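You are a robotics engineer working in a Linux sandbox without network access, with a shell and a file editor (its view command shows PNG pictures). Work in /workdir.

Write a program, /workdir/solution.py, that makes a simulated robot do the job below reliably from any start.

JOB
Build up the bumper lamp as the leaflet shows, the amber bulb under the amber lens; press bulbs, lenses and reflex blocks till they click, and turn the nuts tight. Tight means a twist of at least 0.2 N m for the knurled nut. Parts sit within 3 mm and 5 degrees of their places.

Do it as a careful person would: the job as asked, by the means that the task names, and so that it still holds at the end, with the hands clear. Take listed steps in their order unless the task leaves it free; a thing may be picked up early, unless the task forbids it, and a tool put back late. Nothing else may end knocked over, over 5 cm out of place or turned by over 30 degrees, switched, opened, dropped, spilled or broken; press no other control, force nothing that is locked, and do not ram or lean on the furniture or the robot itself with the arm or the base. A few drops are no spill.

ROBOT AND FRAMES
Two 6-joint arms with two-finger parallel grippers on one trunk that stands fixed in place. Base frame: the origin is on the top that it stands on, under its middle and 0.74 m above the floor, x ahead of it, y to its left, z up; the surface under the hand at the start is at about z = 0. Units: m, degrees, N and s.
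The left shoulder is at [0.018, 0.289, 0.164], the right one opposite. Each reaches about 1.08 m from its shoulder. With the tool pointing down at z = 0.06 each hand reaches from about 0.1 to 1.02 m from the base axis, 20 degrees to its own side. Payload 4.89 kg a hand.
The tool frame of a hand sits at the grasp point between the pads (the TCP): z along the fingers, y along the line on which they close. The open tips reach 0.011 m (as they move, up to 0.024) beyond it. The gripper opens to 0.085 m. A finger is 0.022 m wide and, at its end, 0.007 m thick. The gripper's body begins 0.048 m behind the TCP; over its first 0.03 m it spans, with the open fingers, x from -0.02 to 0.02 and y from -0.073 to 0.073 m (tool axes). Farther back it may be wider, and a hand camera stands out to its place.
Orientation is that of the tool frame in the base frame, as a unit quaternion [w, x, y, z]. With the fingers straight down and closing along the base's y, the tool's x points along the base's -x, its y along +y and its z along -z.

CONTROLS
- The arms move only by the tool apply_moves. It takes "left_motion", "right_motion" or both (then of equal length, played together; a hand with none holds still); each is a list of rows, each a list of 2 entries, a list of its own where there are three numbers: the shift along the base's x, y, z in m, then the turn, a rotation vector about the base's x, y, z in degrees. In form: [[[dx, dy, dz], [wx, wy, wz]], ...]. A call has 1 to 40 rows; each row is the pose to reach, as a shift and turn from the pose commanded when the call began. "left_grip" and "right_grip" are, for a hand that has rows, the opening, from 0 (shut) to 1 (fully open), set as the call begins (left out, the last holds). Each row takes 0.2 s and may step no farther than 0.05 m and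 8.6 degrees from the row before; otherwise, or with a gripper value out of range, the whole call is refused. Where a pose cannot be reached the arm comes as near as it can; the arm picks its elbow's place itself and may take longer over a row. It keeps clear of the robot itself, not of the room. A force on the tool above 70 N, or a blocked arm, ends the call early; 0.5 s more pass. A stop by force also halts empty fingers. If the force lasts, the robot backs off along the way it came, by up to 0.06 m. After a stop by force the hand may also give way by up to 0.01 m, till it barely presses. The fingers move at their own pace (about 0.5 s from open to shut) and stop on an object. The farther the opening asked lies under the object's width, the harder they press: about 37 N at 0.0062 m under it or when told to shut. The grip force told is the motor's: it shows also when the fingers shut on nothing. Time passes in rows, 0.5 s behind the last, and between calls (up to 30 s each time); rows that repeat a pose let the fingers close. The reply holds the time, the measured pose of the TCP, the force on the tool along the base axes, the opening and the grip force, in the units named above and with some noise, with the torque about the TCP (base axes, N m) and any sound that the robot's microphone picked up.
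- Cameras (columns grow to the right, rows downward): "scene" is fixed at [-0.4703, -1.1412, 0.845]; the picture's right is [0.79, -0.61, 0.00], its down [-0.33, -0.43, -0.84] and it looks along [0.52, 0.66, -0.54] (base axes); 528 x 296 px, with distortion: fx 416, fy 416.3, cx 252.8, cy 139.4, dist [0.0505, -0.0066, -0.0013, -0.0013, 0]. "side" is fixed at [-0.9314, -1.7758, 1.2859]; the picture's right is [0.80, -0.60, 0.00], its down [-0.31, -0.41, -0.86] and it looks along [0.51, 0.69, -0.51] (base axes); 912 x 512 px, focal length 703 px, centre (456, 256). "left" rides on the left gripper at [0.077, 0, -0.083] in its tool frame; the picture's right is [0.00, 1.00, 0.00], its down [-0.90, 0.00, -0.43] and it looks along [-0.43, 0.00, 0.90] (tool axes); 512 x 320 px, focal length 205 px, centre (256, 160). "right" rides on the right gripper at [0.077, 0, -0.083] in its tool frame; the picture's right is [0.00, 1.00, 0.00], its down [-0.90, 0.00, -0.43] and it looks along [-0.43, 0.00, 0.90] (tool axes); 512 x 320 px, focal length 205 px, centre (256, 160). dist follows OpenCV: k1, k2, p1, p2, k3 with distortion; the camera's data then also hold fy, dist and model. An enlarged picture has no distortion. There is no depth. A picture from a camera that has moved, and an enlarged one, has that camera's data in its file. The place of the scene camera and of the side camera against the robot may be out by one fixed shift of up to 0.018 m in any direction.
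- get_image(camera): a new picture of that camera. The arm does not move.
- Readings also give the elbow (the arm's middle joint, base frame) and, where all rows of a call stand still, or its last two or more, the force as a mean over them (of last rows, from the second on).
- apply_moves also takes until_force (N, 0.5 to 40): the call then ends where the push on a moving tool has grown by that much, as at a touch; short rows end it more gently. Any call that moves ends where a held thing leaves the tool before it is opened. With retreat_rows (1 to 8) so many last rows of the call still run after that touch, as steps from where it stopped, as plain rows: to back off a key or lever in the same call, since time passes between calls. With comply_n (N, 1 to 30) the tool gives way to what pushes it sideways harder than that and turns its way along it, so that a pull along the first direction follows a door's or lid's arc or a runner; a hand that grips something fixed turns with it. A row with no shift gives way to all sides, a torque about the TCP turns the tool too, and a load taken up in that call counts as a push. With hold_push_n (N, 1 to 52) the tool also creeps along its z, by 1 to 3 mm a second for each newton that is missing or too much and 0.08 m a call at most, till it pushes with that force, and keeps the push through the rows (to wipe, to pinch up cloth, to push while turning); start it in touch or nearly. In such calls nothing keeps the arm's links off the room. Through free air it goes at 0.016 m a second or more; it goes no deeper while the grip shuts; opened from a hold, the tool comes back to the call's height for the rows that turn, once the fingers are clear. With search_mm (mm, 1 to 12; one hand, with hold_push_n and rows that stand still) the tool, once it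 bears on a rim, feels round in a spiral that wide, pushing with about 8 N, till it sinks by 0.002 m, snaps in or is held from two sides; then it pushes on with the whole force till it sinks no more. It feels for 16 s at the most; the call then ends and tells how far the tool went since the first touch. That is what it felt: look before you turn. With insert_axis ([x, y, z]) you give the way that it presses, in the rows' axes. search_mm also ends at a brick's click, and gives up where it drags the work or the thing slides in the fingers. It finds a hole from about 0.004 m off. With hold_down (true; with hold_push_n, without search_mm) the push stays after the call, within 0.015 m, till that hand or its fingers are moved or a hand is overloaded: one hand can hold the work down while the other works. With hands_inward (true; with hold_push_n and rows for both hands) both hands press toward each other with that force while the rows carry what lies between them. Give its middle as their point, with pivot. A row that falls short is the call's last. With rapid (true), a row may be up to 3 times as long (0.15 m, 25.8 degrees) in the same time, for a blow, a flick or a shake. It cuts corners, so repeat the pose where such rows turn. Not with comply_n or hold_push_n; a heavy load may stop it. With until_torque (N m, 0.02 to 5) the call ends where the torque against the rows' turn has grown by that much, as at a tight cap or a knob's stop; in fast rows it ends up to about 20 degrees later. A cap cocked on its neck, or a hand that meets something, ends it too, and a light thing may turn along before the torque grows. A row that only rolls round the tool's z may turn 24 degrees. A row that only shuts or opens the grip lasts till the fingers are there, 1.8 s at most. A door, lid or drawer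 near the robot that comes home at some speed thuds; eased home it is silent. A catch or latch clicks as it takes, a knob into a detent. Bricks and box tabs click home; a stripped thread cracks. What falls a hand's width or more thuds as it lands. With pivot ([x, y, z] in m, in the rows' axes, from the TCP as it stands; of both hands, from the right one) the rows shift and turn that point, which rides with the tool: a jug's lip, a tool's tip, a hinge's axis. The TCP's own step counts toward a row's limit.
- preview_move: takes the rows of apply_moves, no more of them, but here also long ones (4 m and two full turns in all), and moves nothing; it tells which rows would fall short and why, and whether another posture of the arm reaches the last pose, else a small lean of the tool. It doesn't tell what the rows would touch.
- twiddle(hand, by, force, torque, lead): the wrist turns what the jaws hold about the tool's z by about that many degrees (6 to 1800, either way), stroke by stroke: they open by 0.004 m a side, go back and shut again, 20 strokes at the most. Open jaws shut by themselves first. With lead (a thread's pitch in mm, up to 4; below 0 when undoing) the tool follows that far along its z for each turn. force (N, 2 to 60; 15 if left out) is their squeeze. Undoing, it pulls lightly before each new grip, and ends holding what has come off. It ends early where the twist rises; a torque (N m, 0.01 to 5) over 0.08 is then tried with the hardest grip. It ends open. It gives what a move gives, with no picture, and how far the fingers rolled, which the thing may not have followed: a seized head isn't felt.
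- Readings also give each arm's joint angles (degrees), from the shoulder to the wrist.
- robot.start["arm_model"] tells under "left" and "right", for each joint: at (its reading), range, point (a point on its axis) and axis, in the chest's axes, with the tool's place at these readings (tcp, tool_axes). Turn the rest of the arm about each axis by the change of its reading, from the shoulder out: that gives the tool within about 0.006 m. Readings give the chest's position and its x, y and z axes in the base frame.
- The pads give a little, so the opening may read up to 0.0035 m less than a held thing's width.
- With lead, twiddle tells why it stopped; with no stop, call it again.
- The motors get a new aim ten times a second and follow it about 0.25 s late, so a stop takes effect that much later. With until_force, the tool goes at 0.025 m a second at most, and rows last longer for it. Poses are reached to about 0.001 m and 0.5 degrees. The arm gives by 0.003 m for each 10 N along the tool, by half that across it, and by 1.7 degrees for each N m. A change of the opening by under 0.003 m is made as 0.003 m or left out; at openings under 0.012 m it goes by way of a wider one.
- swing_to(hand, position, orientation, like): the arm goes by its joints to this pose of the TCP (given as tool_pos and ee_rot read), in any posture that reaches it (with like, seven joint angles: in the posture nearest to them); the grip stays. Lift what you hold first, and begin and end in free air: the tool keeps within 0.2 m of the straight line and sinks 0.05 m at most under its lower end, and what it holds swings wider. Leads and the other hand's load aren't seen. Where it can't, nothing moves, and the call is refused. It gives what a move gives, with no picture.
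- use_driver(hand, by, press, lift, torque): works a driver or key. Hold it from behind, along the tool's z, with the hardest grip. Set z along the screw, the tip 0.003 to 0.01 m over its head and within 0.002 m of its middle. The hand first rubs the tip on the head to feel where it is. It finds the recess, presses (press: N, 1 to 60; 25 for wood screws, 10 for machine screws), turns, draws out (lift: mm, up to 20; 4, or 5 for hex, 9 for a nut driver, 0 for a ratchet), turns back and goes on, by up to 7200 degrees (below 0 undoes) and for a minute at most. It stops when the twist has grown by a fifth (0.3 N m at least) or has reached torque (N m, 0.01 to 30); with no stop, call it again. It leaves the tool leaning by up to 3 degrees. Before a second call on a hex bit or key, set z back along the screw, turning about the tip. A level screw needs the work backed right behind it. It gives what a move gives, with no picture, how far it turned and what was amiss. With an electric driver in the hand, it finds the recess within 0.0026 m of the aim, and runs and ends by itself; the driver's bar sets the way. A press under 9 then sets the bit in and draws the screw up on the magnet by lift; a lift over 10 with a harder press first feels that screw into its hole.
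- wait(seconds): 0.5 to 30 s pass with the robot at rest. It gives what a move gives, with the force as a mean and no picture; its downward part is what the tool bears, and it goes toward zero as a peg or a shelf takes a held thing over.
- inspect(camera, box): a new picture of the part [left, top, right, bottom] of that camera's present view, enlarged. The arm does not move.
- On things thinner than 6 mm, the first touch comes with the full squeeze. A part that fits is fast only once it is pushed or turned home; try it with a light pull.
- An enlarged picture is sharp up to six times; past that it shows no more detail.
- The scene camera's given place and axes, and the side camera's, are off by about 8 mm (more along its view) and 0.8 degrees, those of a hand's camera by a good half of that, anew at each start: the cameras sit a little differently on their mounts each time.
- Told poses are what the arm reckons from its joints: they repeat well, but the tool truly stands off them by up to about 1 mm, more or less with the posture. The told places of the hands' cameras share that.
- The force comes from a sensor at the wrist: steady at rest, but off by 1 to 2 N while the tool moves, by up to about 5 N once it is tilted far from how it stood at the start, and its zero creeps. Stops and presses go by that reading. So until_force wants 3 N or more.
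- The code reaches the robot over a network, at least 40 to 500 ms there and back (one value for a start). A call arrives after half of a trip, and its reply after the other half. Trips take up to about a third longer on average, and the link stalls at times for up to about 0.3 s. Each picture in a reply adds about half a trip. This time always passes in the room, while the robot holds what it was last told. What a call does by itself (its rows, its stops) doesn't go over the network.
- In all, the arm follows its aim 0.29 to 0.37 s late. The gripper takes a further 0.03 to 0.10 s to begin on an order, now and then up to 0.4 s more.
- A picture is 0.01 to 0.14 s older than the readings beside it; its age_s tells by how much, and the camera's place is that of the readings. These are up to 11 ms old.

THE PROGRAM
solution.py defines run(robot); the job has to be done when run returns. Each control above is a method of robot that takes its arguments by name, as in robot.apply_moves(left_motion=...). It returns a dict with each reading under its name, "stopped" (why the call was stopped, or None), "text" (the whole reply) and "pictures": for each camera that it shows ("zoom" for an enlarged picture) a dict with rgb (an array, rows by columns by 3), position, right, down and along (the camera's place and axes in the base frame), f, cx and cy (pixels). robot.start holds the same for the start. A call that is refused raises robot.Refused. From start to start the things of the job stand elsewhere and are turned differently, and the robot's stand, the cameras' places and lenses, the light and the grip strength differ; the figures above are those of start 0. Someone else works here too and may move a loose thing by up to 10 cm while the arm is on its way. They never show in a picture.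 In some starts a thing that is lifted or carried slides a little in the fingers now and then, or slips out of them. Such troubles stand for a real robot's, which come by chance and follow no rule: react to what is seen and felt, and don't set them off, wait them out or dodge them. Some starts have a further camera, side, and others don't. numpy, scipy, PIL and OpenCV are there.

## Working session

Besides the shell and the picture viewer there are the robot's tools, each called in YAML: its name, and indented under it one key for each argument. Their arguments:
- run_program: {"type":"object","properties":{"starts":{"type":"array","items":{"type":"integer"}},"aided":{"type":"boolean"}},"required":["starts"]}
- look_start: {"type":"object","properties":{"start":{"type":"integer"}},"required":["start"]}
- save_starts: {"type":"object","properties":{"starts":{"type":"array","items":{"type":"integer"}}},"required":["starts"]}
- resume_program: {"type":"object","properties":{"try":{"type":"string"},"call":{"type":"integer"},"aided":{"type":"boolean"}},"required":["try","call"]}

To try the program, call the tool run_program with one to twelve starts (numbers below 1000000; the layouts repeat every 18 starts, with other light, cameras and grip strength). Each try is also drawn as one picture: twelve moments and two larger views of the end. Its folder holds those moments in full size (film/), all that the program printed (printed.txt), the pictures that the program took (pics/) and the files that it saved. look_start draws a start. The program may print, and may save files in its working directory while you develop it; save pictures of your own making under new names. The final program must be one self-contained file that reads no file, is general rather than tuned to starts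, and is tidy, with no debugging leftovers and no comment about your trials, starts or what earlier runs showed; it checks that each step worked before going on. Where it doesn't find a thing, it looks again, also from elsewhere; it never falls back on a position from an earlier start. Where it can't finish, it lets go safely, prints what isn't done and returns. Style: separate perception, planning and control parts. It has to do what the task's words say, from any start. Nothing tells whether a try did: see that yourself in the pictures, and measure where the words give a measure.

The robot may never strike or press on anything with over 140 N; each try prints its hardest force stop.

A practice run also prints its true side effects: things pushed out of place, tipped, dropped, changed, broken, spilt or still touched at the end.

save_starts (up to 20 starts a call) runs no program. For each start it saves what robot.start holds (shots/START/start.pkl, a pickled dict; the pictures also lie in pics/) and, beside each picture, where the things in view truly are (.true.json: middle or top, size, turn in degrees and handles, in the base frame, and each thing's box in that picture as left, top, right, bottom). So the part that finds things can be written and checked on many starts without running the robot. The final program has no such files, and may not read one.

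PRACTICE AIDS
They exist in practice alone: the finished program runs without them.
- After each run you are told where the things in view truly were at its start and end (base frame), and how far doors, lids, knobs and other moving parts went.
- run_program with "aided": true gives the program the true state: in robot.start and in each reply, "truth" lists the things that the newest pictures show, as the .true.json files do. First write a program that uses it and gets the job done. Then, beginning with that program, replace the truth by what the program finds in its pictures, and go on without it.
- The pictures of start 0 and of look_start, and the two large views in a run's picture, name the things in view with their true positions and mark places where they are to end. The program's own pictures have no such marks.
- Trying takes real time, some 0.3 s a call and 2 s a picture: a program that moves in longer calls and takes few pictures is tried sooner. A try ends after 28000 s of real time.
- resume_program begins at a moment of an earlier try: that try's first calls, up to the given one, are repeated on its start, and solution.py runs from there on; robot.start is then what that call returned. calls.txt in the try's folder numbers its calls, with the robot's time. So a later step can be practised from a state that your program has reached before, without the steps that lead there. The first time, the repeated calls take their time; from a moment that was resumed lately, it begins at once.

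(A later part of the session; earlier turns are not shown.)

```bash
cd /workdir && cat src/20_picture.py src/25_edges.py
```

```text
# ======================================================================================
# Perception: pictures
# ======================================================================================

WIDE_SIZE = np.array([512, 320])
CAMERA_MOUNT = pose(Rotation.from_euler("xyz", [-25.5, 0, 90], degrees=True).as_matrix(), [0.0768, 0, -0.0836])


def behind_solids(points, eye, solids, slack):
    """Which points are hidden from the eye by convex solids that are shrunk by slack."""
    hidden = np.zeros(len(points), bool)
    for planes in solids:
        slope = (eye - points) @ planes[:, :3].T
        slope[np.abs(slope) < 1e-12] = 1e-12
        cross = -(points @ planes[:, :3].T + planes[:, 3] + slack) / slope
        enter = np.where(slope < 0, cross, 0).max(axis=1).clip(0)
        leave = np.where(slope > 0, cross, 1).min(axis=1).clip(None, 1)
        hidden |= enter < leave
    return hidden


@functools.cache
def finger_solids(opening):
    """The gripper as convex pieces in the tool frame, for an opening in millimetres."""
    tip, half, hand = fingertip(opening * MM) / MM, opening / 2, Shape()
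    for side in (-1, 1):
        hand.solid(corners([11, 3.8, 20], [0, side * (half + 3.8), tip - 20]))
        hand.solid(np.r_[corners([19.5, 9, 7], [0, side * (half + 6), tip - 46]),
                         corners([14, 8, 8], [0, side * (half + 26), tip - 50]),
                         corners([19.5, 30, 8], [0, side * 36, -85])])
    return hand.solid(corners([20, 40, 30], [0, 0, -78])).solids


def is_blank(rgb):
    """Whether most of a picture is washed out or black."""
    return np.mean((rgb.min(axis=2) > 245) | (rgb.max(axis=2) < 8)) > 0.5


class View:
    """What a hand's camera can see from one posture of the robot."""

    def __init__(self, camera, focal, tool, opening, rods):
        self.pose, self.f, self.tool, self.opening, self.rods = camera, focal, tool, opening, rods
        self.size, self.centre = WIDE_SIZE, WIDE_SIZE / 2 - 0.5

    @property
    def eye(self):
        return self.pose[:3, 3]

    def project(self, points):
        local = (points - self.eye) @ self.pose[:3, :3]
        return local[..., :2] / np.maximum(local[..., 2:], 1e-3) * self.f + self.centre

    def rays(self, pixels):
        flat = (np.asarray(pixels, float) - self.centre) / self.f
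        return np.concatenate([flat, np.ones_like(flat[..., :1])], axis=-1) @ self.pose[:3, :3].T

    def on_level(self, pixels, height):
        rays = self.rays(pixels)
        return self.eye + rays * (height - self.eye[2]) / rays[..., 2:]

    def scale(self, point):
        """Pixels for each metre at that point."""
        return self.f / ((point - self.eye) @ self.pose[:3, 2])

    def shows(self, points, others=()):
        """Which points are in the picture and hidden neither by the robot nor by other things."""
        pixels = self.project(points)
        seen = np.all((pixels >= 2) & (pixels <= self.size - 3), axis=1)
        seen &= (points - self.eye) @ self.pose[:3, 2] > 0.01
        into = inverse(self.tool)
        fingers = finger_solids(round(self.opening / MM))
        seen[seen] = ~behind_solids(carry(into, points[seen]), carry(into, self.eye), fingers, -0.0012)
        for thing in others:
            outline = self.project(thing.corners(0.002))
            near = seen & np.all((pixels >= outline.min(axis=0)) & (pixels <= outline.max(axis=0)), axis=1)
            if near.any():
                into = inverse(thing.pose)
                seen[near] = ~behind_solids(carry(into, points[near]), carry(into, self.eye),
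                                            thing.kind.shape.solids, -0.0001)
        if seen.any():
            seen[seen] = self._past_rods(points[seen] - self.eye)
        return seen

    def _past_rods(self, sights):
        starts, ends, radii = self.rods
        counts = (np.linalg.norm(ends - starts, axis=1) / radii * 1.5).astype(int) + 2
        beads = np.concatenate([np.linspace(*rod) for rod in zip(starts, ends, counts)]) - self.eye
        ahead = beads @ self.pose[:3, 2] > 0
        beads, radii = beads[ahead], np.repeat(radii, counts)[ahead]
        length, along = np.sum(sights * sights, axis=1)[:, None], sights @ beads.T
        t = np.clip(along / length, 0, 1)
        return np.all(np.sum(beads * beads, axis=1) - 2 * t * along + t * t * length > radii ** 2, axis=1)


class Picture(View):
    """A picture from a hand's camera. The camera's told place is corrected by the fix."""

    def __init__(self, data, fix, hand, tool, opening, rods):
        axes = Rotation.from_matrix(np.c_[data["right"], data["down"], data["along"]]).as_matrix()
        self.told = pose(axes, data["position"])
        super().__init__(self.told @ fix, data["f"], tool, opening, rods)
        self.hand, self.rgb = hand, np.asarray(data["rgb"])
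        self.size, self.centre = np.array(self.rgb.shape[1::-1]), np.array([data["cx"], data["cy"]]) - 0.5
        self.smooth = cv2.GaussianBlur(self.rgb.astype(np.float32), (0, 0), 0.8)

    def pixels(self, stride=1):
        return np.stack(np.meshgrid(*(np.arange(stride // 2, n, stride) for n in self.size)), axis=-1)

    def covered(self, things, margin=0.0):
        """The pixels that the things' boxes cover."""
        mask = np.zeros(self.rgb.shape[:2], np.uint8)
        for thing in things:
            for at, half in thing.boxes():
                points = carry(at, corners(half + margin))
                if np.any((points - self.eye) @ self.pose[:3, 2] > 0.01):
                    hull = cv2.convexHull(self.project(points).clip(-2e4, 2e4).round().astype(np.int32))
                    cv2.fillConvexPoly(mask, hull, 1)
        return mask > 0

    def open_pixels(self, within=None, level=0.0):
        """The pixels that look past the robot at a level (None: at the hand's distance), and into a box if given."""
        grid = self.pixels(4)
        points = (self.eye + 0.13 * self.rays(grid) if level is None else self.on_level(grid, level)).reshape(-1, 3)
        seen = self.shows(points) & (box_distance(points, within) < 0 if within else True)
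        seen = cv2.erode(seen.reshape(grid.shape[:2]).astype(np.uint8), np.ones((3, 3), np.uint8))
        return cv2.resize(seen, tuple(self.size.tolist()), interpolation=cv2.INTER_NEAREST) > 0

    def changes(self, before):
        """The pixels that differ from an earlier picture from the same place."""
        old = look_up(before.smooth, before.project(self.on_level(self.pixels(), 0.01)), cv2.BORDER_REPLICATE)
        old *= np.median((self.smooth + 1) / (old + 1), axis=(0, 1))
        near = np.ones((3, 3), np.uint8)
        beyond = np.maximum(self.smooth - cv2.dilate(old, near), cv2.erode(old, near) - self.smooth)
        return np.max(beyond / (old + 30), axis=2) > 0.11

    def colours(self, bench):
        """Masks by colour, judged against the shade of the pixels that mostly show the bench."""
        u, v = np.moveaxis(self.pixels() / 256 - [1, 0.6], -1, 0).astype(np.float32)
        terms, light = np.stack([np.ones_like(u), u, v, u * u, u * v, v * v], axis=-1), np.log(self.smooth + 2)
        picked = bench[::4, ::4] if bench[::4, ::4].sum() > 100 else np.ones_like(bench[::4, ::4])
        some_terms, some_light = terms[::4, ::4][picked], light[::4, ::4][picked]
        miss = some_light - np.percentile(some_light, 55, axis=0)
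        for width in (0.2, 0.12, 0.08):
            plain = np.abs(miss).max(axis=1) <= max(width, np.percentile(np.abs(miss).max(axis=1), 10))
            rows = some_terms[plain]
            shade = np.linalg.solve(rows.T @ rows + np.diag([0, 3, 3, 10, 10, 10]), rows.T @ some_light[plain])
            miss = some_light - some_terms @ shade
        hue, strength, value = cv2.split(cv2.cvtColor(np.exp(light - terms @ shade).astype(np.float32),
                                                      cv2.COLOR_RGB2HSV))
        plain, strong = strength < 0.25, (strength > 0.5) & (value > 0.18)
        glaring = self.smooth[..., 0] > 240  # the picture cuts off what is brighter
        bright = value > np.where(glaring, 1.1, 1.17)
        return {"red": strong & ((hue < 10) | (hue > 345)),
                "amber": strong & (hue > 14) & (hue < np.where(bright, 52, 33)) & (value > 0.7),
                "brass": strong & (hue > 35) & (hue < 52) & ~bright,
                "brown": ~plain & (strength < 0.6) & (hue > 25) & (hue < 36),
                "blue": strong & (hue > 195) & (hue < 235),
                "white": plain & bright,
                "pale": plain & (value > 0.6),
                "grey": plain & ((value < 0.7) | (value > 1.25)),
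                "dark": plain & (value < 0.7),
                "black": (strength < 0.4) & (value < 0.42),
                "odd": (strength > 0.35) | (value < 0.62) | (value > np.where(glaring, 1.13, 1.22))}


# ======================================================================================
# Perception: fitting a model's edges to pictures
# ======================================================================================

SWELL = 0.1 * MM  # by about so much do glare and shade make a thing look larger or smaller


def edge_points(shape, at, picture, count):
    """Evenly spread points on the edges that face the camera: (points, image normals pointing in, tones)."""
    start, end, first, second, inward, tone = shape.edges.transpose(1, 0, 2)
    eye = carry(inverse(at), picture.eye)
    fronts = [np.sum((eye - start) * normal, axis=1) > 0 for normal in (first, second)]
    shown = np.nonzero((fronts[0] != fronts[1]) | (shape.creases & fronts[0]))[0]
    run = picture.project(carry(at, end[shown])) - picture.project(carry(at, start[shown]))
    if len(shown) == 0:
        return np.zeros((0, 3)), np.zeros((0, 2)), np.zeros((0, 3))
    lengths = np.linalg.norm(run, axis=1)
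    total = np.cumsum(lengths)
    marks = (np.arange(count) + 0.5) / count * total[-1]
    index = np.searchsorted(total, marks)
    edge, t = shown[index], 1 - (total[index] - marks) / lengths[index]
    local = start[edge] + t[:, None] * (end - start)[edge]
    points = carry(at, local)
    normals = unit(run[index]) @ [[0, 1], [-1, 0]]
    inside = picture.project(carry(at, local + 1e-4 * inward[edge])) - picture.project(points)
    normals *= np.where(np.sum(inside * normals, axis=1) < 0, -1, 1)[:, None]
    keep = ~behind_solids(local, eye, shape.solids, 0.00015)
    return points[keep], normals[keep], tone[edge][keep]


def hue_apart(slopes, colours, brightness):
    """Colour slopes (..., 3) in which mere shading, even of a coloured face, comes out grey."""
    shading = slopes.mean(axis=-1, keepdims=True)
    return shading + (slopes * colours.mean(axis=-1, keepdims=True) - colours * shading) / (1.5 * brightness + 20)


def contrast(slopes, tones):
    """How strongly colour slopes (..., 3) speak for edges of those tones."""
    return np.where(np.any(tones != 0, axis=-1), np.sum(slopes * tones, axis=-1),
                    0.7 * np.sqrt(np.mean(slopes ** 2, axis=-1)))


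def look_up(image, pixels, border=cv2.BORDER_CONSTANT):
    flat = pixels.reshape(len(pixels), -1, 2).astype(np.float32)
    found = cv2.remap(image, flat, None, cv2.INTER_LINEAR, borderMode=border)
    return found.reshape(pixels.shape[:-1] + image.shape[2:])


def edge_offsets(picture, pixels, normals, tones, reach):
    """How far along each normal the picture's edge lies (pixels), and how clear it is (0 to 1)."""
    steps = np.arange(-int(reach) - 3, int(reach) + 4)
    across = normals @ [[0, 1], [-1, 0]]
    grid = (pixels[:, None, None] + steps[:, None, None] * normals[:, None, None]
            + np.array([-2, 0, 2])[:, None] * across[:, None, None])
    profile = look_up(picture.smooth, grid, cv2.BORDER_REPLICATE).mean(axis=2)
    slopes = hue_apart((profile[:, 2:] - profile[:, :-2]) / 2, profile[:, 1:-1], profile.mean(axis=(1, 2), keepdims=True))
    strength = contrast(slopes, tones[:, None])
    before, middle, after = strength[:, :-2], strength[:, 1:-1], strength[:, 2:]
    peaks = np.where((middle >= before) & (middle > after), np.clip(middle, 0, None), 0)
    best = np.argmax(peaks ** 0.7 * np.exp(-(steps[2:-2] / (reach + 1)) ** 2), axis=1)
    rows = np.arange(len(pixels))
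    b, m, a = before[rows, best], middle[rows, best], after[rows, best]
    fine = np.clip(0.5 * (a - b) / np.maximum(2 * m - a - b, 1e-6), -0.5, 0.5)
    peak = peaks[rows, best]
    return steps[2:-2][best] + fine, peak ** 2 / (peak ** 2 + 2.0 ** 2)


@dataclass
class Fit:
    """A fitted pose, the share of its edges in view that the pictures bear out, the share in view, and its spread."""
    pose: np.ndarray
    score: float = 0.0
    seen: float = 0.0
    spread: np.ndarray = field(default_factory=lambda: np.eye(6))

    @property
    def merit(self):
        return self.score * np.sqrt(self.seen)


def fit_edges(shape, start, pictures, freedom, reach=3 * MM, others=(), frame=np.eye(3), looseness=0.4 * MM):
    """Moves a model from its start until its edges lie on the pictures' edges.

    freedom tells how far the pose may be off: three shifts and three turns along the frame's axes.
    Where there are several pictures, each may be off on its own by about the looseness.
    """
    axes = np.kron(np.eye(2), frame)
    size, count = 7 + 2 * len(pictures), 240
    prior = np.eye(size) / (looseness if len(pictures) > 1 else 1e-6) ** 2
    prior[:6, :6], prior[-1, -1] = axes @ np.diag(1 / np.square(freedom)) @ axes.T, 1 / SWELL ** 2
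    at, slips, shrink, fit = start, np.zeros((len(pictures), 2)), 0.0, Fit(start)
    for span in np.r_[np.geomspace(reach, 0.5 * MM, 7), 0.4 * MM, 0.4 * MM]:
        rows, misses, weights, scales, in_view = [], [], [], [], 0.0
        for k, picture in enumerate(pictures):
            points, normals, tones = edge_points(shape, at, picture, count)
            seen = picture.shows(points, others)
            if not seen.any():
                continue
            points, normals, tones, in_view = points[seen], normals[seen], tones[seen], in_view + seen.mean()
            scale, pixels = picture.scale(points)[:, None], picture.project(points)
            typical = float(np.median(scale))
            offsets, clear = edge_offsets(picture, pixels + (slips[k] + shrink * normals) * typical, normals, tones,
                                          max(2.0, span * typical))
            lean = -np.sum(normals * (pixels - picture.centre), axis=1) / picture.f
            pull = np.c_[normals, lean] @ picture.pose[:3, :3].T * scale
            row = np.zeros((len(points), size))
            row[:, :6] = np.c_[pull, np.radians(np.cross(points - at[:3, 3], pull))]
            row[:, 6 + 2 * k:8 + 2 * k], row[:, -1] = normals * typical, typical
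            rows.append(row), misses.append(offsets), weights.append(clear)
            scales.append(np.full(len(points), typical))
        if sum(map(len, rows)) < 12:
            return Fit(start)
        rows, misses, weights, scales = map(np.concatenate, (rows, misses, weights, scales))
        moved, change = np.r_[step_between(start, at), slips.ravel(), shrink], np.zeros(size)
        for narrowing in (1, 0.6, 0.4, 0.4):
            width = np.maximum(0.7, narrowing * span * scales)
            trust = weights / (1 + ((misses - rows @ change) / width) ** 2) ** 2 / (4 * width ** 2)
            normal = rows.T @ (rows * trust[:, None]) + prior
            change = np.linalg.solve(normal, rows.T @ (trust * misses) - prior @ moved)
        at, slips, shrink = nudge(at, change[:6]), slips + change[6:-1].reshape(-1, 2), shrink + change[-1]
        close = np.abs(misses - rows @ change) < np.maximum(1.0, 0.3 * MM * scales)
        fit = Fit(at, float(np.mean(weights * close)), in_view / len(pictures), np.linalg.inv(normal)[:6, :6])
    return fit


def scan_edges(shape, poses, shifts, pictures, masks, keep=1, count=90):
    """Tries every pose at every shift and returns those with the best colour slopes under their edges.

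    The shifts begin with the nearest ones. They are either the same for all poses or given for each.
    """
    shifts = np.broadcast_to(shifts, (len(poses),) + shifts.shape[-2:])
    stride = np.median(np.linalg.norm(shifts[:, 1] - shifts[:, 0], axis=1))
    scores, counts = np.zeros((2,) + shifts.shape[:2])
    for picture, mask in zip(pictures, masks):
        scale = picture.f / np.linalg.norm(poses[0][:3, 3] - picture.eye)
        blur = max(0.8, 0.6 * stride * scale)
        image = cv2.GaussianBlur(picture.smooth, (0, 0), blur)
        slopes = [hue_apart(slope, image, image.mean(axis=2, keepdims=True)) for slope in np.gradient(image, axis=(1, 0))]
        slopes, mask = np.concatenate(slopes, axis=2) * blur, mask.astype(np.float32)
        for k, at in enumerate(poses):
            points, normals, tones = edge_points(shape, at, picture, count)
            if len(points) == 0:
                continue
            pixels = picture.project(points[:, None] + shifts[k])
            found, weights = look_up(slopes, pixels), look_up(mask, pixels)
            across = found[..., :3] * normals[:, None, :1] + found[..., 3:] * normals[:, None, 1:]
            strength = contrast(across, tones[:, None])
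            scores[k] += np.sum(weights * strength / (np.abs(strength) + 6), axis=0)
            counts[k] += weights.sum(axis=0)
    scores /= counts + 0.3 * count * np.sqrt(len(pictures))
    return [shift(shifts[k, np.argmax(scores[k])]) @ poses[k] for k in np.argsort(-scores.max(axis=1))[:keep]]
```

```bash
cd /workdir && cat src/30_find.py
```

```text
# ======================================================================================
# Perception: finding things
# ======================================================================================

MAP_CELL = 0.004
MAP_POINTS = np.stack(np.meshgrid(np.arange(-0.12, 0.8, MAP_CELL), np.arange(-1.1, 1.1, MAP_CELL), 0.0,
                                  indexing="ij"), axis=-1)[:, :, 0]
ON_BENCH = [0.004, 0.004, 0.001, 0.3, 0.3, 5]
RIM_WIDTH = 0.0014  # a fit may take one edge of a reflector's rim for the other


def best_fit(fits):
    return max(fits, key=lambda fit: fit.merit)


class Survey:
    """Wide pictures of the bench, from which large things are found and small ones are spotted."""

    def __init__(self, pictures, bench):
        self.pictures, self.on_bench = pictures, box_distance(MAP_POINTS, bench) < 0
        self.open = [picture.open_pixels() for picture in pictures]
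        self.bench = [picture.open_pixels(bench) for picture in pictures]
        self.colours = [picture.colours(mask) for picture, mask in zip(pictures, self.bench)]

    def share_map(self, marked, usable, points):
        """For each cell of the map: the share of the pictures that have its point marked."""
        votes, weights = np.zeros((2,) + MAP_POINTS.shape[:2], np.float32)
        for picture, marks, free in zip(self.pictures, marked, usable):
            pixels = picture.project(points)
            weight = (picture.eye[2] / np.linalg.norm(points - picture.eye, axis=-1)) ** 4
            votes += weight * look_up((marks & free).astype(np.float32), pixels)
            weights += weight * look_up(free.astype(np.float32), pixels)
        return votes / (weights + 0.01)

    def colour_map(self, colour, height, masks, known, margin):
        usable = [mask & ~picture.covered(known, margin) for picture, mask in zip(self.pictures, masks)]
        return self.share_map([colours[colour] for colours in self.colours], usable, MAP_POINTS + height * Z)

    def likely_poses(self, kind, known, count=6):
        """Where the kind's footprint best matches its colour on the map."""
        rest = kind.rests[0]
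        votes = self.colour_map(kind.colour, (rest[2, 3] + kind.half[2]) / 2, self.open, known, 0.002) * self.on_bench
        reach = int(np.hypot(*kind.half[:2]) / MAP_CELL) + 6
        matches = []
        for yaw in kind.yaws:
            inside = np.zeros((2 * reach + 1,) * 2, np.uint8)
            for at, half in Thing(kind, turn(Z, yaw)).boxes():
                outline = carry(at, corners(half))[:, 1::-1] / MAP_CELL + reach
                cv2.fillConvexPoly(inside, cv2.convexHull(outline.round().astype(np.int32)), 1)
            around = cv2.dilate(inside, np.ones((9, 9), np.uint8)) - inside
            match = cv2.filter2D(votes, -1, inside / inside.sum() - 0.7 * around / around.sum(),
                                 borderType=cv2.BORDER_CONSTANT)
            cell = np.unravel_index(np.argmax(match), match.shape)
            matches.append((match[cell], shift(MAP_POINTS[cell]) @ turn(Z, yaw) @ rest))
        return [at for match, at in sorted(matches, key=lambda m: -m[0])[:count] if match > 0.15]

    def find(self, kind, known, freedom=ON_BENCH):
        """The best fit of a large thing, or None."""
        masks = [mask & ~picture.covered(known) for picture, mask in zip(self.pictures, self.open)]
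        if kind is LEAFLET:
            poses = [shift(0.55, y, 0) @ turn(Z, yaw) for y in (-0.27, 0, 0.27) for yaw in range(-120, -59, 4)]
            starts = self._scan(kind, poses, level_grid(0.19, 0.012), masks, 3)
        else:
            shifts = level_grid(0.02 + kind.half[2] / 3, 0.004)
            starts = [self._scan(kind, [at @ turn(Z, yaw) for yaw in range(-15, 16, 5)], shifts, masks, 1)[0]
                      for at in self.likely_poses(kind, known)]
        fits = [fit_edges(kind.shape, at, self.showing(at), freedom, 8 * MM, known, looseness=3 * MM) for at in starts]
        return best_fit(fits) if fits else None

    def showing(self, at):
        """The pictures that are nearest to a pose."""
        return sorted(self.pictures, key=lambda p: angle_between(at[:3, 3] - p.eye, p.pose[:3, 2] - Z))[:4]

    def _scan(self, kind, poses, shifts, masks, keep):
        chosen = self.showing(poses[len(poses) // 2])
        return scan_edges(kind.shape, poses, shifts, chosen, [masks[self.pictures.index(p)] for p in chosen], keep)

    def spots(self, known):
        """Places on the open bench where something small and not yet known lies, the clearest first."""
        return peaks_of(self.colour_map("odd", 0.012, self.bench, known, 0.004), MAP_POINTS + 0.012 * Z)

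    def new_spots(self, kind, known, earlier, then):
        """Like spots, but also on and between the known things. It needs earlier pictures from the same
        places, and the things as they lay then."""
        def moved(things, others):
            return [thing for thing in things if all(np.linalg.norm(thing.at - o.at) > 0.004 for o in others)]

        alike = [thing for thing in known if thing.kind.colour == kind.colour]
        marked, usable = [], []
        for picture, before, colours, mask in zip(self.pictures, earlier, self.colours, self.open):
            unexplained = ~picture.covered(moved(known, then), 0.003)
            unexplained &= colours["odd"] | ~picture.covered(moved(then, known), 0.012)
            coloured = colours[kind.colour] & ~picture.covered(alike, 0.002) & (kind is not REFLECTOR)
            marked.append(picture.changes(before) & (unexplained | coloured))
            usable.append(mask & before.open_pixels())
        points = on_top(MAP_POINTS, known) + 0.012 * Z
        return peaks_of(self.share_map(marked, usable, points) * self.on_bench, points)


def peaks_of(votes, points):
    votes = cv2.GaussianBlur(ndimage.grey_opening(votes, 3), (0, 0), 2)
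    peaks = (votes == ndimage.maximum_filter(votes, 9)) & (votes > 0.12)
    return list(points[peaks][np.argsort(-votes[peaks])])


def on_top(points, things):
    """The points let down on to the bench, or on to the low things that lie there."""
    heights = np.zeros(points.shape[:-1])
    for box in (box for thing in things if thing.kind is not LEAFLET for box in thing.boxes()):
        over = box_distance(points * [1, 1, 0] + box[0][2, 3] * Z, box) < 0
        heights = np.maximum(heights, over * (box[0][2, 3] + np.abs(box[0][2, :3]) @ box[1]))
    return points * [1, 1, 0] + heights[..., None] * Z


def camera_fix(pictures, housing):
    """How a camera truly sits on its mount, and the housing's pose, from pictures of the housing."""
    def expected(picture, guess):
        return picture.pose @ inverse(picture.told @ from_step(guess[:6])) @ nudge(housing, guess[6:])

    def misses(guess):
        seen = [np.linalg.solve(np.linalg.cholesky(fit.spread + posture), step_between(expected(p, guess), fit.pose))
                for p, fit in zip(pictures, fits) if fit.score > 0.35]
        return np.concatenate(seen + [guess / prior])

    posture = np.diag(np.square([0.25 * MM] * 3 + [0.06] * 3))
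    prior = np.array([0.006] * 3 + [1] * 3 + [0.02, 0.02, 0.002, 0.2, 0.2, 3])
    poses = [housing @ turn(Z, yaw) for yaw in (-1.5, 0, 1.5)]
    starts = [scan_edges(HOUSING.shape, poses, level_grid(0.02, 0.0015), [p], [p.open_pixels()], count=200)[0]
              for p in pictures]
    guess = np.zeros(12)
    for reach in (3 * MM, 1 * MM):
        fits = [fit_edges(HOUSING.shape, at, [p], [0.005] * 3 + [1] * 3, reach) for at, p in zip(starts, pictures)]
        guess = least_squares(misses, guess, x_scale=prior, loss="soft_l1").x
        starts = [expected(picture, guess) for picture in pictures]
    agreeing = [fit.score > 0.35 and gap_between(fit.pose, at)[0] < 1.5 * MM for fit, at in zip(fits, starts)]
    return from_step(guess[:6]), nudge(housing, guess[6:]), sum(agreeing)


def strip_colours(pictures, housing):
    """The colours of the three strips that mark the bays, in the bays' order."""
    shades = []
    for x in BAYS:
        points = carry(housing, (rectangle(15, 2, STRIP_PLACE[1], (x, STRIP_PLACE[0]))) * MM)
        seen = [look_up(p.smooth, p.project(points))[p.shows(points, [Thing(HOUSING, shift(-MM * Z) @ housing)])]
                for p in pictures]
        shades.append(np.median(np.concatenate(seen), axis=0))
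    red, green, blue = np.transpose(shades)
    white = np.argmax(blue / red)
    amber = np.argmax(np.where(np.arange(3) == white, 0, green / red))
    return ["white" if k == white else "amber" if k == amber else "red" for k in range(3)]


def colour_share(thing, picture, mask, others=()):
    """How much of the thing's inner part the picture shows in a mask's colour."""
    points = carry(thing.pose, np.random.default_rng(0).uniform(-0.65, 0.65, (150, 3)) * thing.kind.half)
    points = points[picture.shows(points, others)]
    return float(np.mean(look_up(mask.astype(np.float32), picture.project(points)))) if len(points) else 0.0


def upper_side(at):
    """Which way is up across a round part's axis, in the part's frame."""
    across = at[2, :3] * [1, 1, 0]
    return unit(across) if np.linalg.norm(across) > 0.2 else X


def laid_flat(kind, at):
    """A pose with its lean taken out, as if the part lay alone on the bench at the origin."""
    up = at[2, :3]
    if kind in BULBS or (kind is NUT and abs(up[2]) < 0.7):
        side, height = upper_side(at), kind.half[0]
    else:
        side = np.eye(3)[np.argmax(np.abs(up))] * np.sign(up)
        height = np.abs(side) @ kind.half
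    level = Rotation.align_vectors([Z], [at[:3, :3] @ side])[0].as_matrix()
    return pose(level @ at[:3, :3], height * Z)


def lies_flat(thing):
    rest = laid_flat(thing.kind, thing.pose)
    return gap_between(thing.pose, rest)[1] < (8 if thing.kind in BULBS else 5) and abs(thing.at[2] - rest[2, 3]) < 0.003


def clearances(thing, others):
    """How far a thing is above the bench, and how far from the nearest other thing."""
    skin = thing.skin()
    return skin[:, 2].min(), min([box_distance(skin, box).min() for o in others for box in o.boxes()], default=1)


def rolled_right(at, pictures, others):
    """A bulb's pose, rolled about its axis till its wedge base fits best."""
    freedom = [0.0003, 0.0003, 0.0003, 0.5, 0.5, 8]
    return best_fit([fit_edges(WEDGE, at @ turn(Z, roll), pictures, freedom, 1.5 * MM, others, at[:3, :3])
                     for roll in range(0, 180, 15)]).pose


def flat_fit(kind, start, pictures, others):
    """Fits a part that lies flat on the bench. A bulb may have tipped a little, which takes two pictures to tell."""
    def fitted(at, reach=3 * MM):
        rest = laid_flat(kind, at)
        place = pictures[-1].on_level(pictures[-1].project(at[:3, 3]), rest[2, 3]) * [1, 1, 0]
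        frame = np.c_[unit(np.cross(rest[:3, 2], Z)), rest[:3, 2], Z] if kind in BULBS else np.eye(3)
        turns = [5 if len(pictures) > 1 else 0.3, 8, 8] if kind in BULBS else [0.3, 0.3, 8]
        return fit_edges(kind.shape, shift(place) @ rest, pictures, [0.004, 0.004, 0.0005] + turns, reach, others, frame)

    fit = fitted(start)
    if kind is REFLECTOR and abs(fit.pose[2, 2]) > 0.7:
        down, up = sorted([fit, fitted(fit.pose @ turn(X, 180))], key=lambda fit: fit.pose[2, 2])
        up = best_fit([up] + [fitted(up.pose @ shift(step), 0.8 * MM) for step in ring(RIM_WIDTH, 0, 4)])
        return down if down.score > up.score + 0.12 else up  # the few edges of its back also fit its front
    return fitted(rolled_right(fit.pose, pictures, others)) if kind in BULBS else fit


def settled_fit(kind, start, pictures, others):
    """Fits a part at rest. It is taken to lie flat, unless it has something to lean on and clearly does so."""
    def free_fit(at):
        return fit_edges(kind.shape, at, pictures, [0.0015, 0.0015, 0.0015, 8, 8, 5], 3 * MM, others)

    if kind is BEZEL:
        freedom = [0.002, 0.002, 0.001, 0.5, 1, 3]
        return best_fit([fit_edges(shape, start, pictures, freedom, 3 * MM, others, start[:3, :3])
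                         for shape in (kind.shape, MIRRORING_BEZEL)])
    flat = flat_fit(kind, start, pictures, others)
    was_flat = lies_flat(Thing(kind, start))
    if was_flat and (flat.merit > 0.9 or clearances(Thing(kind, flat.pose), others)[1] > 0.003):
        return flat
    free = free_fit(flat.pose if was_flat else start)
    if kind in BULBS:
        free = free_fit(rolled_right(free.pose, pictures, others))
    if clearances(Thing(kind, free.pose), others)[0] < -0.002 or lies_flat(Thing(kind, free.pose)):
        return best_fit([flat, flat_fit(kind, free.pose, pictures, others)])
    return free if free.merit > flat.merit + (0.08 if was_flat else -0.03) else flat


@dataclass
class Find:
    """A part that was seen, and how much of its outline was in view."""
    thing: Thing
    seen: float

    @property
    def likeness(self):
        return self.thing.likeness


def judged(kind, fit, pictures, masks, known):
    thing = Thing(kind, fit.pose)
    share = np.mean([colour_share(thing, picture, mask, known) for picture, mask in zip(pictures, masks)])
    thing.likeness = fit.merit * min(1, share / 0.4)
    return Find(thing, fit.seen)


def likeliest(finds):
    return max(filter(None, finds), key=lambda find: find.likeness, default=None)


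def recognise(picture, spot, kinds, known, bench):
    """The part that an enlarged picture most likely shows on the bench near a spot, or None."""
    free = picture.open_pixels() & ~picture.covered(known)
    colours = picture.colours(free & picture.open_pixels(bench))
    scale, finds = picture.scale(spot), []
    near = np.linalg.norm(picture.pixels() - picture.project(spot), axis=-1) < 0.045 * scale
    for kind in kinds:
        mask = colours[kind.colour] & free
        least = np.prod(np.sort(kind.half)[:2]) * scale ** 2
        if np.sum(mask & near) < least:
            continue
        dense = cv2.GaussianBlur(cv2.resize(mask.astype(np.float32), None, fx=0.25, fy=0.25), (0, 0),
                                 0.25 * np.mean(kind.half) * scale) * near[::4, ::4]
        pixel = 4 * np.array(np.unravel_index(np.argmax(dense), dense.shape)[::-1]) + 1.5
        poses = [shift(picture.on_level(pixel, rest[2, 3]) * [1, 1, 0]) @ turn(Z, yaw) @ rest
                 for rest in kind.rests for yaw in kind.yaws]
        keep_best = 2 if kind in BULBS else 4
        starts = scan_edges(kind.shape, poses, level_grid(0.014, 0.002), [picture], [free], keep_best, 70)
        fit = best_fit([settled_fit(kind, at, [picture], known) for at in starts])
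        finds.append(judged(kind, fit, [picture], [mask], known))
    return likeliest(finds)


def cross_checked(guesses, pictures, known, bench):
    """Of the finds from single pictures, the one that holds best in all the pictures together."""
    colours = [picture.colours(picture.open_pixels(bench) & ~picture.covered(known)) for picture in pictures]
    return likeliest(judged(thing.kind, settled_fit(thing.kind, thing.pose, pictures, known), pictures,
                            [masks[thing.kind.colour] for masks in colours], known)
                     for thing in (guess.thing for guess in guesses))


def attitudes(kind, step=15):
    """Rotations that cover the ways in which a part can be turned, but for those that look alike."""
    rolls = [0] if kind is NUT else range(0, 180, 45 if kind in BULBS else step)
    for tilt in range(0, 181 if kind in BULBS or kind is REFLECTOR else 91, step):
        for heading in np.linspace(0, 360, max(1, round(360 / step * np.sin(np.radians(tilt)))), endpoint=False):
            yield from (turn(Z, heading) @ turn(Y, tilt) @ turn(Z, roll) for roll in rolls)


def recognise_fallen(pictures, spot, kind, known, bench):
    """Finds a part that may lie in any way near a spot, in pictures from several sides. None if none fits."""
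    masks = [picture.open_pixels() for picture in pictures]
    shape, alike = kind.shape, [thing for thing in known if thing.kind is kind]
    poses = [shift(spot) @ attitude for attitude in attitudes(kind)]
    starts = scan_edges(shape, poses, ball_grid(0.024, 0.004), pictures, masks, 40, 40)
    fits = [fit_edges(shape, at, pictures, [0.005] * 3 + [12] * 3, 5 * MM, known) for at in starts]
    fits = sorted(fits, key=lambda fit: -fit.merit)[:6]
    flips = [np.eye(4), turn(Y, 180)]
    if kind in BULBS:
        flips = [shift(0.007 * Z) @ flip @ shift(-0.007 * Z) @ turn(Z, roll) for flip in flips for roll in (0, 60, 120)]
    fits = [fit_edges(shape, fit.pose @ flip, pictures, [0.003] * 3 + [10] * 3, 2.5 * MM, known)
            for fit in fits for flip in flips]
    colour = "pale" if kind.colour == "white" else kind.colour
    shades = [picture.colours(picture.open_pixels(bench) & ~picture.covered(known))[colour] | (kind is REFLECTOR)
              for picture in pictures]
    finds = []
    for fit in fits:
        thing = Thing(kind, fit.pose)
        above, beside = clearances(thing, known)
        if above > -0.002 and min(above, beside) < 0.003 and all(np.linalg.norm(thing.at - o.at) > 0.01 for o in alike):
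            fit = flat_fit(kind, fit.pose, pictures, known) if lies_flat(thing) or beside > 0.012 else fit
            finds.append(judged(kind, fit, pictures, shades, known))
    return likeliest(finds)


def fallen_bezel(pictures, last, known):
    """Fits the bezel round the pose in which it was last had. It may lie askew on the things there."""
    heights = on_top(MAP_POINTS, known)[..., 2].astype(np.float32)
    frame = rectangle(0.166, 0.026, -BEZEL.half[2])
    underside = np.linspace(frame, np.roll(frame, 1, axis=0), 16, endpoint=False).reshape(-1, 3)
    heading, grid = np.degrees(np.arctan2(last[1, 0], last[0, 0])), level_grid(0.11, 0.007)
    poses = [shift(*last[:2, 3], 0) @ turn(Z, heading + yaw) @ turn(Y, pitch) @ turn(X, roll)
             for yaw in range(-42, 43, 3) for pitch in range(-24, 25, 3) for roll in (0, -20, 20, -45, 45)]
    shifts = []
    for at in poses:
        points = carry(at, underside)[:, None] + grid
        below = look_up(heights, (points - MAP_POINTS[0, 0])[..., 1::-1] / MAP_CELL)
        shifts.append(grid + (below - points[..., 2]).max(axis=0)[:, None] * Z)
    masks = [picture.open_pixels() for picture in pictures]
    starts = scan_edges(BEZEL.shape, poses, np.array(shifts), pictures, masks, 30, 50)
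    return best_fit([fit_edges(BEZEL.shape, at, pictures, [0.006] * 3 + [12, 3, 3], 8 * MM, known, at[:3, :3], MM)
                     for at in starts])


def held_fit(kind, expected, picture):
    """Fits a part between the pads. It may have slid or turned there, but the farther, the clearer the proof asked."""
    shape, axes, mask, roll = kind.shape.in_any_light(), picture.tool[:3, :3], picture.open_pixels(level=None), 0.0
    if kind in BULBS and abs(axes[:, 1] @ expected[:3, 2]) < 0.5:
        across = unit(np.cross(axes[:, 1], expected[:3, 2]))
        axes, roll = np.c_[across, axes[:, 1], np.cross(across, axes[:, 1])], 4.0
    level = kind is BEZEL  # it is always carried level, and so slides only downwards

    def rated_fits(reach, angles, give, turning, doubt):
        grid = level_grid(reach, 0.0015)[:, [0, 2, 1]]
        shifts = (grid[grid[:, 0] == 0] if level else grid) @ axes.T
        poses = [nudge(expected, np.r_[0, 0, 0, angle * axes[:, 1]]) for angle in angles]
        starts = scan_edges(shape, poses, shifts[shifts @ picture.tool[:3, 2] > -0.006], [picture], [mask], keep=2)
        freedom = [0.0007 if level else 0.003, 0.0007, 0.003, give, turning, give + roll]
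        fits = [fit_edges(shape, at, [picture], freedom, 2 * MM, frame=axes) for at in [expected] + starts]
        return [(fit.score - np.dot(gap_between(expected, fit.pose), [10, 0.004]) - doubt, fit) for fit in fits]

    rated = (rated_fits(0.009, [0], 0.3, 0.1, 0) + rated_fits(0.027, [0], 0.3, 0.1, 0)
             + rated_fits(0.018, range(-28, 29, 4), 1, 5, 0.1))
    return max(rated, key=lambda pair: pair[0])[1]


def face_points(thing, end, stride=0.0002):
    """A grid on the middle of a part's top (end 1) or bottom (end -1); its rows run the longer way."""
    half = thing.kind.half
    x, y = np.meshgrid(*(np.arange(-0.65 * h, 0.65 * h, stride) for h in half[:2]))
    grid = np.stack([x, y, np.full_like(x, end * half[2])], axis=-1)
    return carry(thing.pose, grid if half[0] > half[1] else grid.transpose(1, 0, 2))


def ripple(picture, thing, end):
    """How strongly a face shows the ribs of a lens's top or the prisms of a reflex block's top."""
    stride = 0.0002
    shade = np.log(look_up(picture.smooth, picture.project(face_points(thing, end, stride))).mean(axis=2) + 5)
    profile = shade.mean(axis=0)
    profile = (profile - ndimage.gaussian_filter1d(profile, 12)) * np.hanning(len(profile))

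    def strengths(*rates):
        turns = np.outer(rates, np.arange(len(profile))) * stride / thing.kind.pattern
        return np.abs(np.exp(2j * np.pi * turns) @ profile) * 4 / len(profile)

    return float(strengths(0.97, 1, 1.03).max() - 1.3 * strengths(0.7, 1.3, 1.5).mean())
```

```bash
cd /workdir && cat src/40_kin.py src/45_space.py src/50_world.py
```

```text
# ======================================================================================
# Planning: the arms and what is in their way
# ======================================================================================

FULL_OPENING = 0.085
PAD_HALF_WIDTH = 0.011
PAD_LENGTH = 0.0375


def fingertip(opening):
    """How far the fingertips stand beyond the TCP; the fingers swing on links as they close."""
    return np.sqrt(0.0575 ** 2 - (opening / 2 - 0.0055) ** 2) - 0.033


def hand_balls(opening):
    """Balls (x, y, z, radius) in the tool frame that make up the gripper and its camera."""
    tip, half = fingertip(opening), opening / 2
    balls = []
    for side in (-1, 1):
        for x, back in itertools.product((-0.0075, 0, 0.0075), np.linspace(0.0035, 0.036, 6)):
            balls.append([x, side * (half + 0.0037), tip - back, 0.0037])
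        knuckle = np.array([half + 0.008, tip - 0.044])
        corner = np.array([half + 0.026, tip - 0.050])
        driver = np.array([0.063, -0.068 - 0.24 * opening])
        for a, b, x in ((knuckle, np.array([0.013, -0.077]), 0.012), (corner, driver, 0.007)):
            for t, s in itertools.product(np.linspace(0, 1, 4), (-1, 1)):
                y, z = a + t * (b - a)
                balls.append([s * x, side * y, z, 0.0085])
    balls += [[0, y, z, 0.021] for y in (-0.02, 0, 0.02) for z in (-0.069, -0.09)]
    balls += [[0, 0, z, 0.04] for z in (-0.12, -0.145)]
    balls += [[0.084, 0, -0.1, 0.021], [0.06, 0, -0.113, 0.012]]
    balls += [[-0.044, y, z, 0.017] for y in (-0.008, 0.008) for z in (-0.096, -0.112)]
    return np.array(balls)


class Chain:
    """Kinematics of one arm. The right arm is the mirror image of the left one."""

    SHOULDER_SIDE, ELBOW_SIDE, WRIST_SIDE = 0.138, 0.007, 0.134
    UPPER, FORE, WRIST, TOOL = 0.425, 0.392, 0.1, 0.242

    def __init__(self, model, chest):
        self.base = np.add(model["point"][0], chest)
        self.mirror = np.array([1.0, np.sign(self.base[1]), 1.0])
        self.low, self.high = np.delete(np.array(model["range"]), 2, axis=0).T

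    def _frames(self, joints):
        q = np.radians(np.atleast_2d(joints)).T[:, :, None]
        ahead = np.cos(q[0]) * X - np.sin(q[0]) * Y
        side = np.sin(q[0]) * X + np.cos(q[0]) * Y
        elbow = self.UPPER * (ahead * np.sin(q[1]) + Z * np.cos(q[1]))
        wrist = elbow + self.FORE * (ahead * np.sin(q[1] + q[2]) + Z * np.cos(q[1] + q[2]))
        pitch = q[1] + q[2] - q[3]
        link = ahead * np.cos(pitch) - Z * np.sin(pitch)
        z = -(Z * np.cos(pitch) + ahead * np.sin(pitch)) * np.sin(q[4]) - side * np.cos(q[4])
        x = -link * np.cos(q[5]) + np.cross(z, link) * np.sin(q[5])
        centre = wrist - self.WRIST_SIDE * side + self.WRIST * link
        return side, elbow, wrist, link, centre, x, z

    def tool(self, joints):
        """Tool poses for rows of six joint angles."""
        *_, centre, x, z = self._frames(joints)
        out = np.tile(np.eye(4), (len(x), 1, 1))
        out[:, :3, 0], out[:, :3, 2] = x * self.mirror, z * self.mirror
        out[:, :3, 1] = np.cross(out[:, :3, 2], out[:, :3, 0])
        out[:, :3, 3] = (centre + self.TOOL * z) * self.mirror + self.base
        return out

    def joints(self, tools, spare=1.5):
        """Joint angles (elbow up, wrist not flipped) for tool poses; NaN where they are not that far within range."""
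        tools = np.reshape(tools, (-1, 4, 4))
        x, z = tools[:, :3, 0] * self.mirror, tools[:, :3, 2] * self.mirror
        centre = (tools[:, :3, 3] - self.base) * self.mirror - self.TOOL * z

        def dot(a, b):
            return np.sum(a * b, axis=1)

        with np.errstate(invalid="ignore"):
            out = np.sqrt(centre[:, 0] ** 2 + centre[:, 1] ** 2 - self.WRIST_SIDE ** 2)
            q1 = -np.arctan2(centre[:, 1], centre[:, 0]) - np.arctan2(self.WRIST_SIDE, out)
            ahead = np.cos(q1)[:, None] * X - np.sin(q1)[:, None] * Y
            side = np.sin(q1)[:, None] * X + np.cos(q1)[:, None] * Y
            q5 = np.arccos(-dot(z, side))
            pitch = np.arctan2(-dot(z, ahead), -z[:, 2])
            link = ahead * np.cos(pitch)[:, None] - Z * np.sin(pitch)[:, None]
            q6 = np.arctan2(dot(x, np.cross(z, link)), -dot(x, link))
            u, v = out - self.WRIST * np.cos(pitch), centre[:, 2] + self.WRIST * np.sin(pitch)
            q3 = np.arccos((u * u + v * v - self.UPPER ** 2 - self.FORE ** 2) / (2 * self.UPPER * self.FORE))
            q2 = np.arctan2(u, v) - np.arctan2(self.FORE * np.sin(q3), self.UPPER + self.FORE * np.cos(q3))
            q = np.degrees(np.c_[q1, q2, q3, q2 + q3 - pitch, q5, q6])
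            fine = np.all((q > self.low + spare) & (q < self.high - spare), axis=1)
            fine &= (q[:, 2] > 14 + spare) & (np.abs(q[:, 4] - 90) < 74 - spare) & (out > 0.04 + 0.0025 * spare)
        q[~fine] = np.nan
        return q

    def rods(self, joints):
        """The arm's links as rods with round ends: (starts, ends, radii), from the foot out."""
        side, elbow, wrist, link, centre, _, z = self._frames(joints)
        hub, bend = np.zeros_like(side), wrist - self.WRIST_SIDE * side
        rods = [(hub - 0.15 * Z, hub - 0.14 * Z, 0.078),
                (hub - 0.12 * Z, hub + 0.025 * Z, 0.064),
                (hub, hub - 0.16 * side, 0.064),
                (hub - self.SHOULDER_SIDE * side, elbow - self.SHOULDER_SIDE * side, 0.056),
                (elbow - 0.02 * side, elbow - 0.16 * side, 0.062),
                (elbow - self.ELBOW_SIDE * side, wrist - self.ELBOW_SIDE * side, 0.044),
                (wrist + 0.015 * side, bend, 0.044),
                (bend - 0.02 * link, centre, 0.044),
                (centre - 0.02 * z, centre + 0.08 * z, 0.044)]
        starts, ends, radii = zip(*rods)
        return (np.stack(starts, 1) * self.mirror + self.base,
                np.stack(ends, 1) * self.mirror + self.base, np.array(radii))


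def rod_distance(points, starts, ends, radii):
    """Distances (..., point, rod) from points (..., point, 3) to rods (..., rod, 3)."""
    along = (ends - starts)[..., None, :, :]
    offset = points[..., :, None, :] - starts[..., None, :, :]
    t = np.clip(np.sum(offset * along, -1) / np.sum(along * along, -1), 0, 1)
    return np.linalg.norm(offset - t[..., None] * along, axis=-1) - radii


def box_distance(points, box):
    """Signed distances from points to a box given as (pose, half sizes)."""
    beyond = np.abs((points - box[0][:3, 3]) @ box[0][:3, :3]) - box[1]
    return np.linalg.norm(np.maximum(beyond, 0), axis=-1) + np.minimum(beyond.max(axis=-1), 0)


MAST_RODS = (np.array([[0, 0, 0.0], [0, 0, 0.1], [-0.075, 0, 0.085]]),
             np.array([[0, 0, 0.03], [-0.2, 0, 1.0], [0.055, 0, 0.085]]), np.array([0.055, 0.026, 0.036]))
FREE_GAP = 0.012


def hand_rods(tool):
    """A generous outline of a gripper, for the other arm to avoid."""
    starts = carry(tool, [[0, 0, -0.14], [0, -0.05, -0.05], [0, -0.035, 0], [-0.04, 0, -0.1]])
    ends = carry(tool, [[0, 0, -0.07], [0, 0.05, -0.05], [0, 0.035, 0], [0.085, 0, -0.1]])
    return starts, ends, np.array([0.042, 0.035, 0.028, 0.028])


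class Space:
    """Where one arm may go while the other stands still."""

    def __init__(self, chain, other_chain, other_joints, boxes, barred):
        self.chain, self.boxes, self.barred = chain, list(boxes), barred
        starts, ends, radii = other_chain.rods(other_joints)
        hand = hand_rods(other_chain.tool(other_joints)[0])
        self.rods = (np.r_[starts[0], hand[0], MAST_RODS[0]], np.r_[ends[0], hand[1], MAST_RODS[1]],
                     np.r_[radii + 0.02, hand[2] + 0.03, MAST_RODS[2] + 0.008])

    def gaps(self, joints, balls):
        """For rows of joint angles: the least room to things, and the least room to the robot."""
        joints = np.atleast_2d(joints)
        tools = self.chain.tool(joints)
        hand = np.einsum("nij,bj->nbi", tools[:, :3, :3], balls[:, :3]) + tools[:, None, :3, 3]
        starts, ends, radii = self.chain.rods(joints)
        counts = (0, 0, 3, 8, 3, 8, 4, 3, 3)
        link = np.repeat(np.arange(len(counts)), counts)
        t = np.concatenate([np.linspace(0, 1, n) for n in counts])[:, None]
        points = np.concatenate([hand, starts[:, link] * (1 - t) + ends[:, link] * t], axis=1)
        size = np.r_[balls[:, 3], radii[link]]
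        padded = size + np.r_[np.zeros(len(balls)), np.full(len(link), 0.012)]

        lowest = points[..., 2] - padded
        things = lowest.min(axis=1)
        for box in self.boxes:
            reach = np.abs(box[0][:3, :3]) @ box[1]
            near = lowest < box[0][2, 3] + reach[2] + 0.04
            for axis in (0, 1):
                near &= np.abs(points[..., axis] - box[0][axis, 3]) < reach[axis] + padded + 0.04
            rows, cols = np.nonzero(near)
            np.minimum.at(things, rows, box_distance(points[rows, cols], box) - padded[cols])

        robot = (rod_distance(points, *self.rods).min(axis=2) - size).min(axis=1)
        far_end = np.r_[np.ones(len(balls), bool), link >= 7]
        own = rod_distance(points[:, far_end], starts[:, :4], ends[:, :4], radii[:4]).min(axis=2)
        fore = rod_distance(hand, starts[:, 5:6], ends[:, 5:6], radii[5:6])[..., 0] - balls[:, 3]
        own = np.minimum((own - size[far_end]).min(axis=1), fore.min(axis=1))
        return things, np.minimum(robot, own - 0.026)

    def room(self, tools, balls):
        """Like gaps, for tool poses; far below zero where the arm cannot reach them."""
        joints = self.chain.joints(tools, spare=4.0)
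        fine = ~np.isnan(joints[:, 0])
        for posture in self.barred:
            fine &= ~np.all(np.abs(joints - posture) < [2, 2, 2, 2, 2, 50], axis=1)
        things, robot = np.full((2, len(joints)), -1.0)
        if fine.any():
            things[fine], robot[fine] = self.gaps(joints[fine], balls)
        return things, robot

    def route(self, start, goal, balls, trail):
        """Joint angles to pass on a free way from start to goal, or None. The arm came to the start by the trail."""
        things, robot = self.gaps([start, goal], balls)
        need = np.minimum(FREE_GAP, things - 0.002), np.minimum(0.01, robot - 0.003)
        ends = self.chain.tool([start, goal])[:, :3, 3]

        def free(a, b):
            way = joint_line(a, b)
            for some in (way[3::6], way):
                away = np.linalg.norm(self.chain.tool(some)[:, None, :3, 3] - ends, axis=2)
                for gap, least, full in zip(self.gaps(some, balls), need, (FREE_GAP, 0.01)):
                    if np.any(gap < np.minimum(full, (least + 0.1 * away).min(axis=1))):
                        return False
            return True

        def above(joints, height):
            return self.chain.joints(raised(self.chain.tool(joints)[0], height))[0]

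        if free(start, goal):
            return [start, goal]
        for up, down in sorted(itertools.product((0, 0.04, 0.09, 0.16), repeat=2), key=sum)[1:]:
            way = [start, above(start, up), above(goal, down), goal]
            if not np.isnan(way).any() and all(free(a, b) for a, b in zip(way, way[1:])):
                return way
        ways_back = [[start]]
        for joints in trail[:-12:-1]:
            if self.gaps(joint_line(ways_back[-1][-1], joints), balls)[0].min() < min(0.003, need[0][0]):
                break
            ways_back.append(ways_back[-1] + [joints])
        return self._searched_route([ways_back, [[goal]]], free)

    def _searched_route(self, trees, free):
        """Grows a tree of free moves from each end until the two meet."""
        chance, waists = np.random.default_rng(0), [tree[0][0][0] for tree in trees]
        low = np.maximum(self.chain.low + 5, [min(waists) - 25, -35, 50, 30, 45, -170])
        high = np.minimum(self.chain.high - 5, [max(waists) + 25, 45, 145, 150, 135, 170])

        def nearest(tree, joints):
            return min(tree, key=lambda way: np.sum(np.abs(way[-1] - joints) * [3, 3, 3, 1, 1, 0.3]))

        for k in range(900):
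            way = nearest(trees[k % 2], sample := chance.uniform(low, high))
            joints = way[-1] + (sample - way[-1]) * chance.uniform(0.3, 1, 6) * chance.uniform(0.2, 1)
            if self.chain.tool(joints)[0, 2, 2] > -0.4 or not free(way[-1], joints):
                continue
            trees[k % 2].append(way + [joints])
            rest = nearest(trees[1 - k % 2], joints)
            if free(joints, rest[-1]):
                way = way + [joints] + rest[::-1]
                return shortened(way if k % 2 == 0 else way[::-1], free)
        return None


def joint_line(a, b):
    """Joint angles in small steps from a to b."""
    return np.linspace(a, b, int(np.max(np.abs(b - a) / [1.2, 1.2, 1.5, 3, 3, 5])) + 4)


def shortened(way, free):
    out, here = [way[0]], 0
    while here < len(way) - 1:
        here = next(k for k in range(len(way) - 1, here, -1) if k == here + 1 or free(way[here], way[k]))
        out.append(way[here])
    return out


class World:
    """What is known of the work station."""

    def __init__(self):
        self.things = []
        self.housing, self.bay_colours = None, []
        self.unclear = []  # places where something seems to lie that was not recognised
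        self.first_pictures, self.first_things = [], []  # how it all looked and lay before the work began
        self.unexplored = [(shift(0.62, 0, 0.135), np.array([0.24, 1.2, 0.135])),
                           (shift(0.3, 0, 0), np.array([0.5, 1.2, 0.06]))]

    def bench(self):
        """The bench top as a box; the housing is bolted to its middle."""
        if self.housing is None:
            return shift(0.3, 0, 0), np.array([0.32, 0.55, 0.1])
        return self.housing.pose @ shift(0, -0.075, 0), np.array([0.79, 0.385, 0.1])

    def over_housing(self):
        return self.housing.pose, np.array([0.19, 0.05, 0.15])

    def walls(self):
        """The wall behind the bench and the tall stock along it."""
        wall = shift(0.66, 0, 0) @ turn(Z, 90) if self.housing is None else self.housing.pose @ shift(0, -0.46, 0)
        return [(wall @ shift(0, -0.1, 0), np.array([1.2, 0.1, 0.62])), (wall, np.array([1.2, 0.082, 0.21]))]

    def low_stock(self):
        """The strip along the wall in which the parts box stands."""
        return self.housing.pose @ shift(0, -0.4, 0), np.array([1.2, 0.085, 0.11])

    def in_stock(self, point):
        strips = self.walls() + [self.low_stock()] * (not self.loose(PARTS_BOX))
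        return min(box_distance(point, box) for box in strips) < 0.01

    def boxes(self, without=()):
        """Everything to keep clear of."""
        return self.walls() + self.unexplored + [box for thing in self.others(*without) for box in thing.boxes()]

    def others(self, *things):
        return [thing for thing in self.things if thing not in things]

    def loose(self, kind):
        return [thing for thing in self.things if thing.kind is kind and not thing.fitted]

    def small_kinds(self):
        """The kinds of small parts that may still lie about."""
        return [kind for kind in KIT if kind is not BEZEL and (self.loose(kind) or kind in self.missing())]

    def add(self, thing):
        """Notes a part that was found. If it is one too many of its kind, the least sure of them is given up;
        but where all are fairly sure, one that lay near there has moved."""
        alike = self.loose(thing.kind)
        too_many = thing.kind not in self.missing()
        self.things.append(thing)
        if too_many:
            weakest = min(alike + [thing], key=lambda one: one.likeness)
            nearest = min(alike, key=lambda old: np.linalg.norm(old.at - thing.at))
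            moved = weakest.likeness > 0.6 and np.linalg.norm(nearest.at - thing.at) < 0.16
            self.things.remove(nearest if moved else weakest)

    def missing(self):
        return [kind for kind, count in KIT.items() if sum(thing.kind is kind for thing in self.things) < count]


def viewpoint(point, distance, yaw, pitch):
    """The tool pose whose camera sees a point from that far, looking along yaw and pitch from straight down."""
    tool = tool_at([0, 0, 0], yaw, 17.5 - pitch)
    camera = tool @ CAMERA_MOUNT @ turn(X, 8)
    return shift(point - distance * camera[:3, 2] - camera[:3, 3]) @ tool
```

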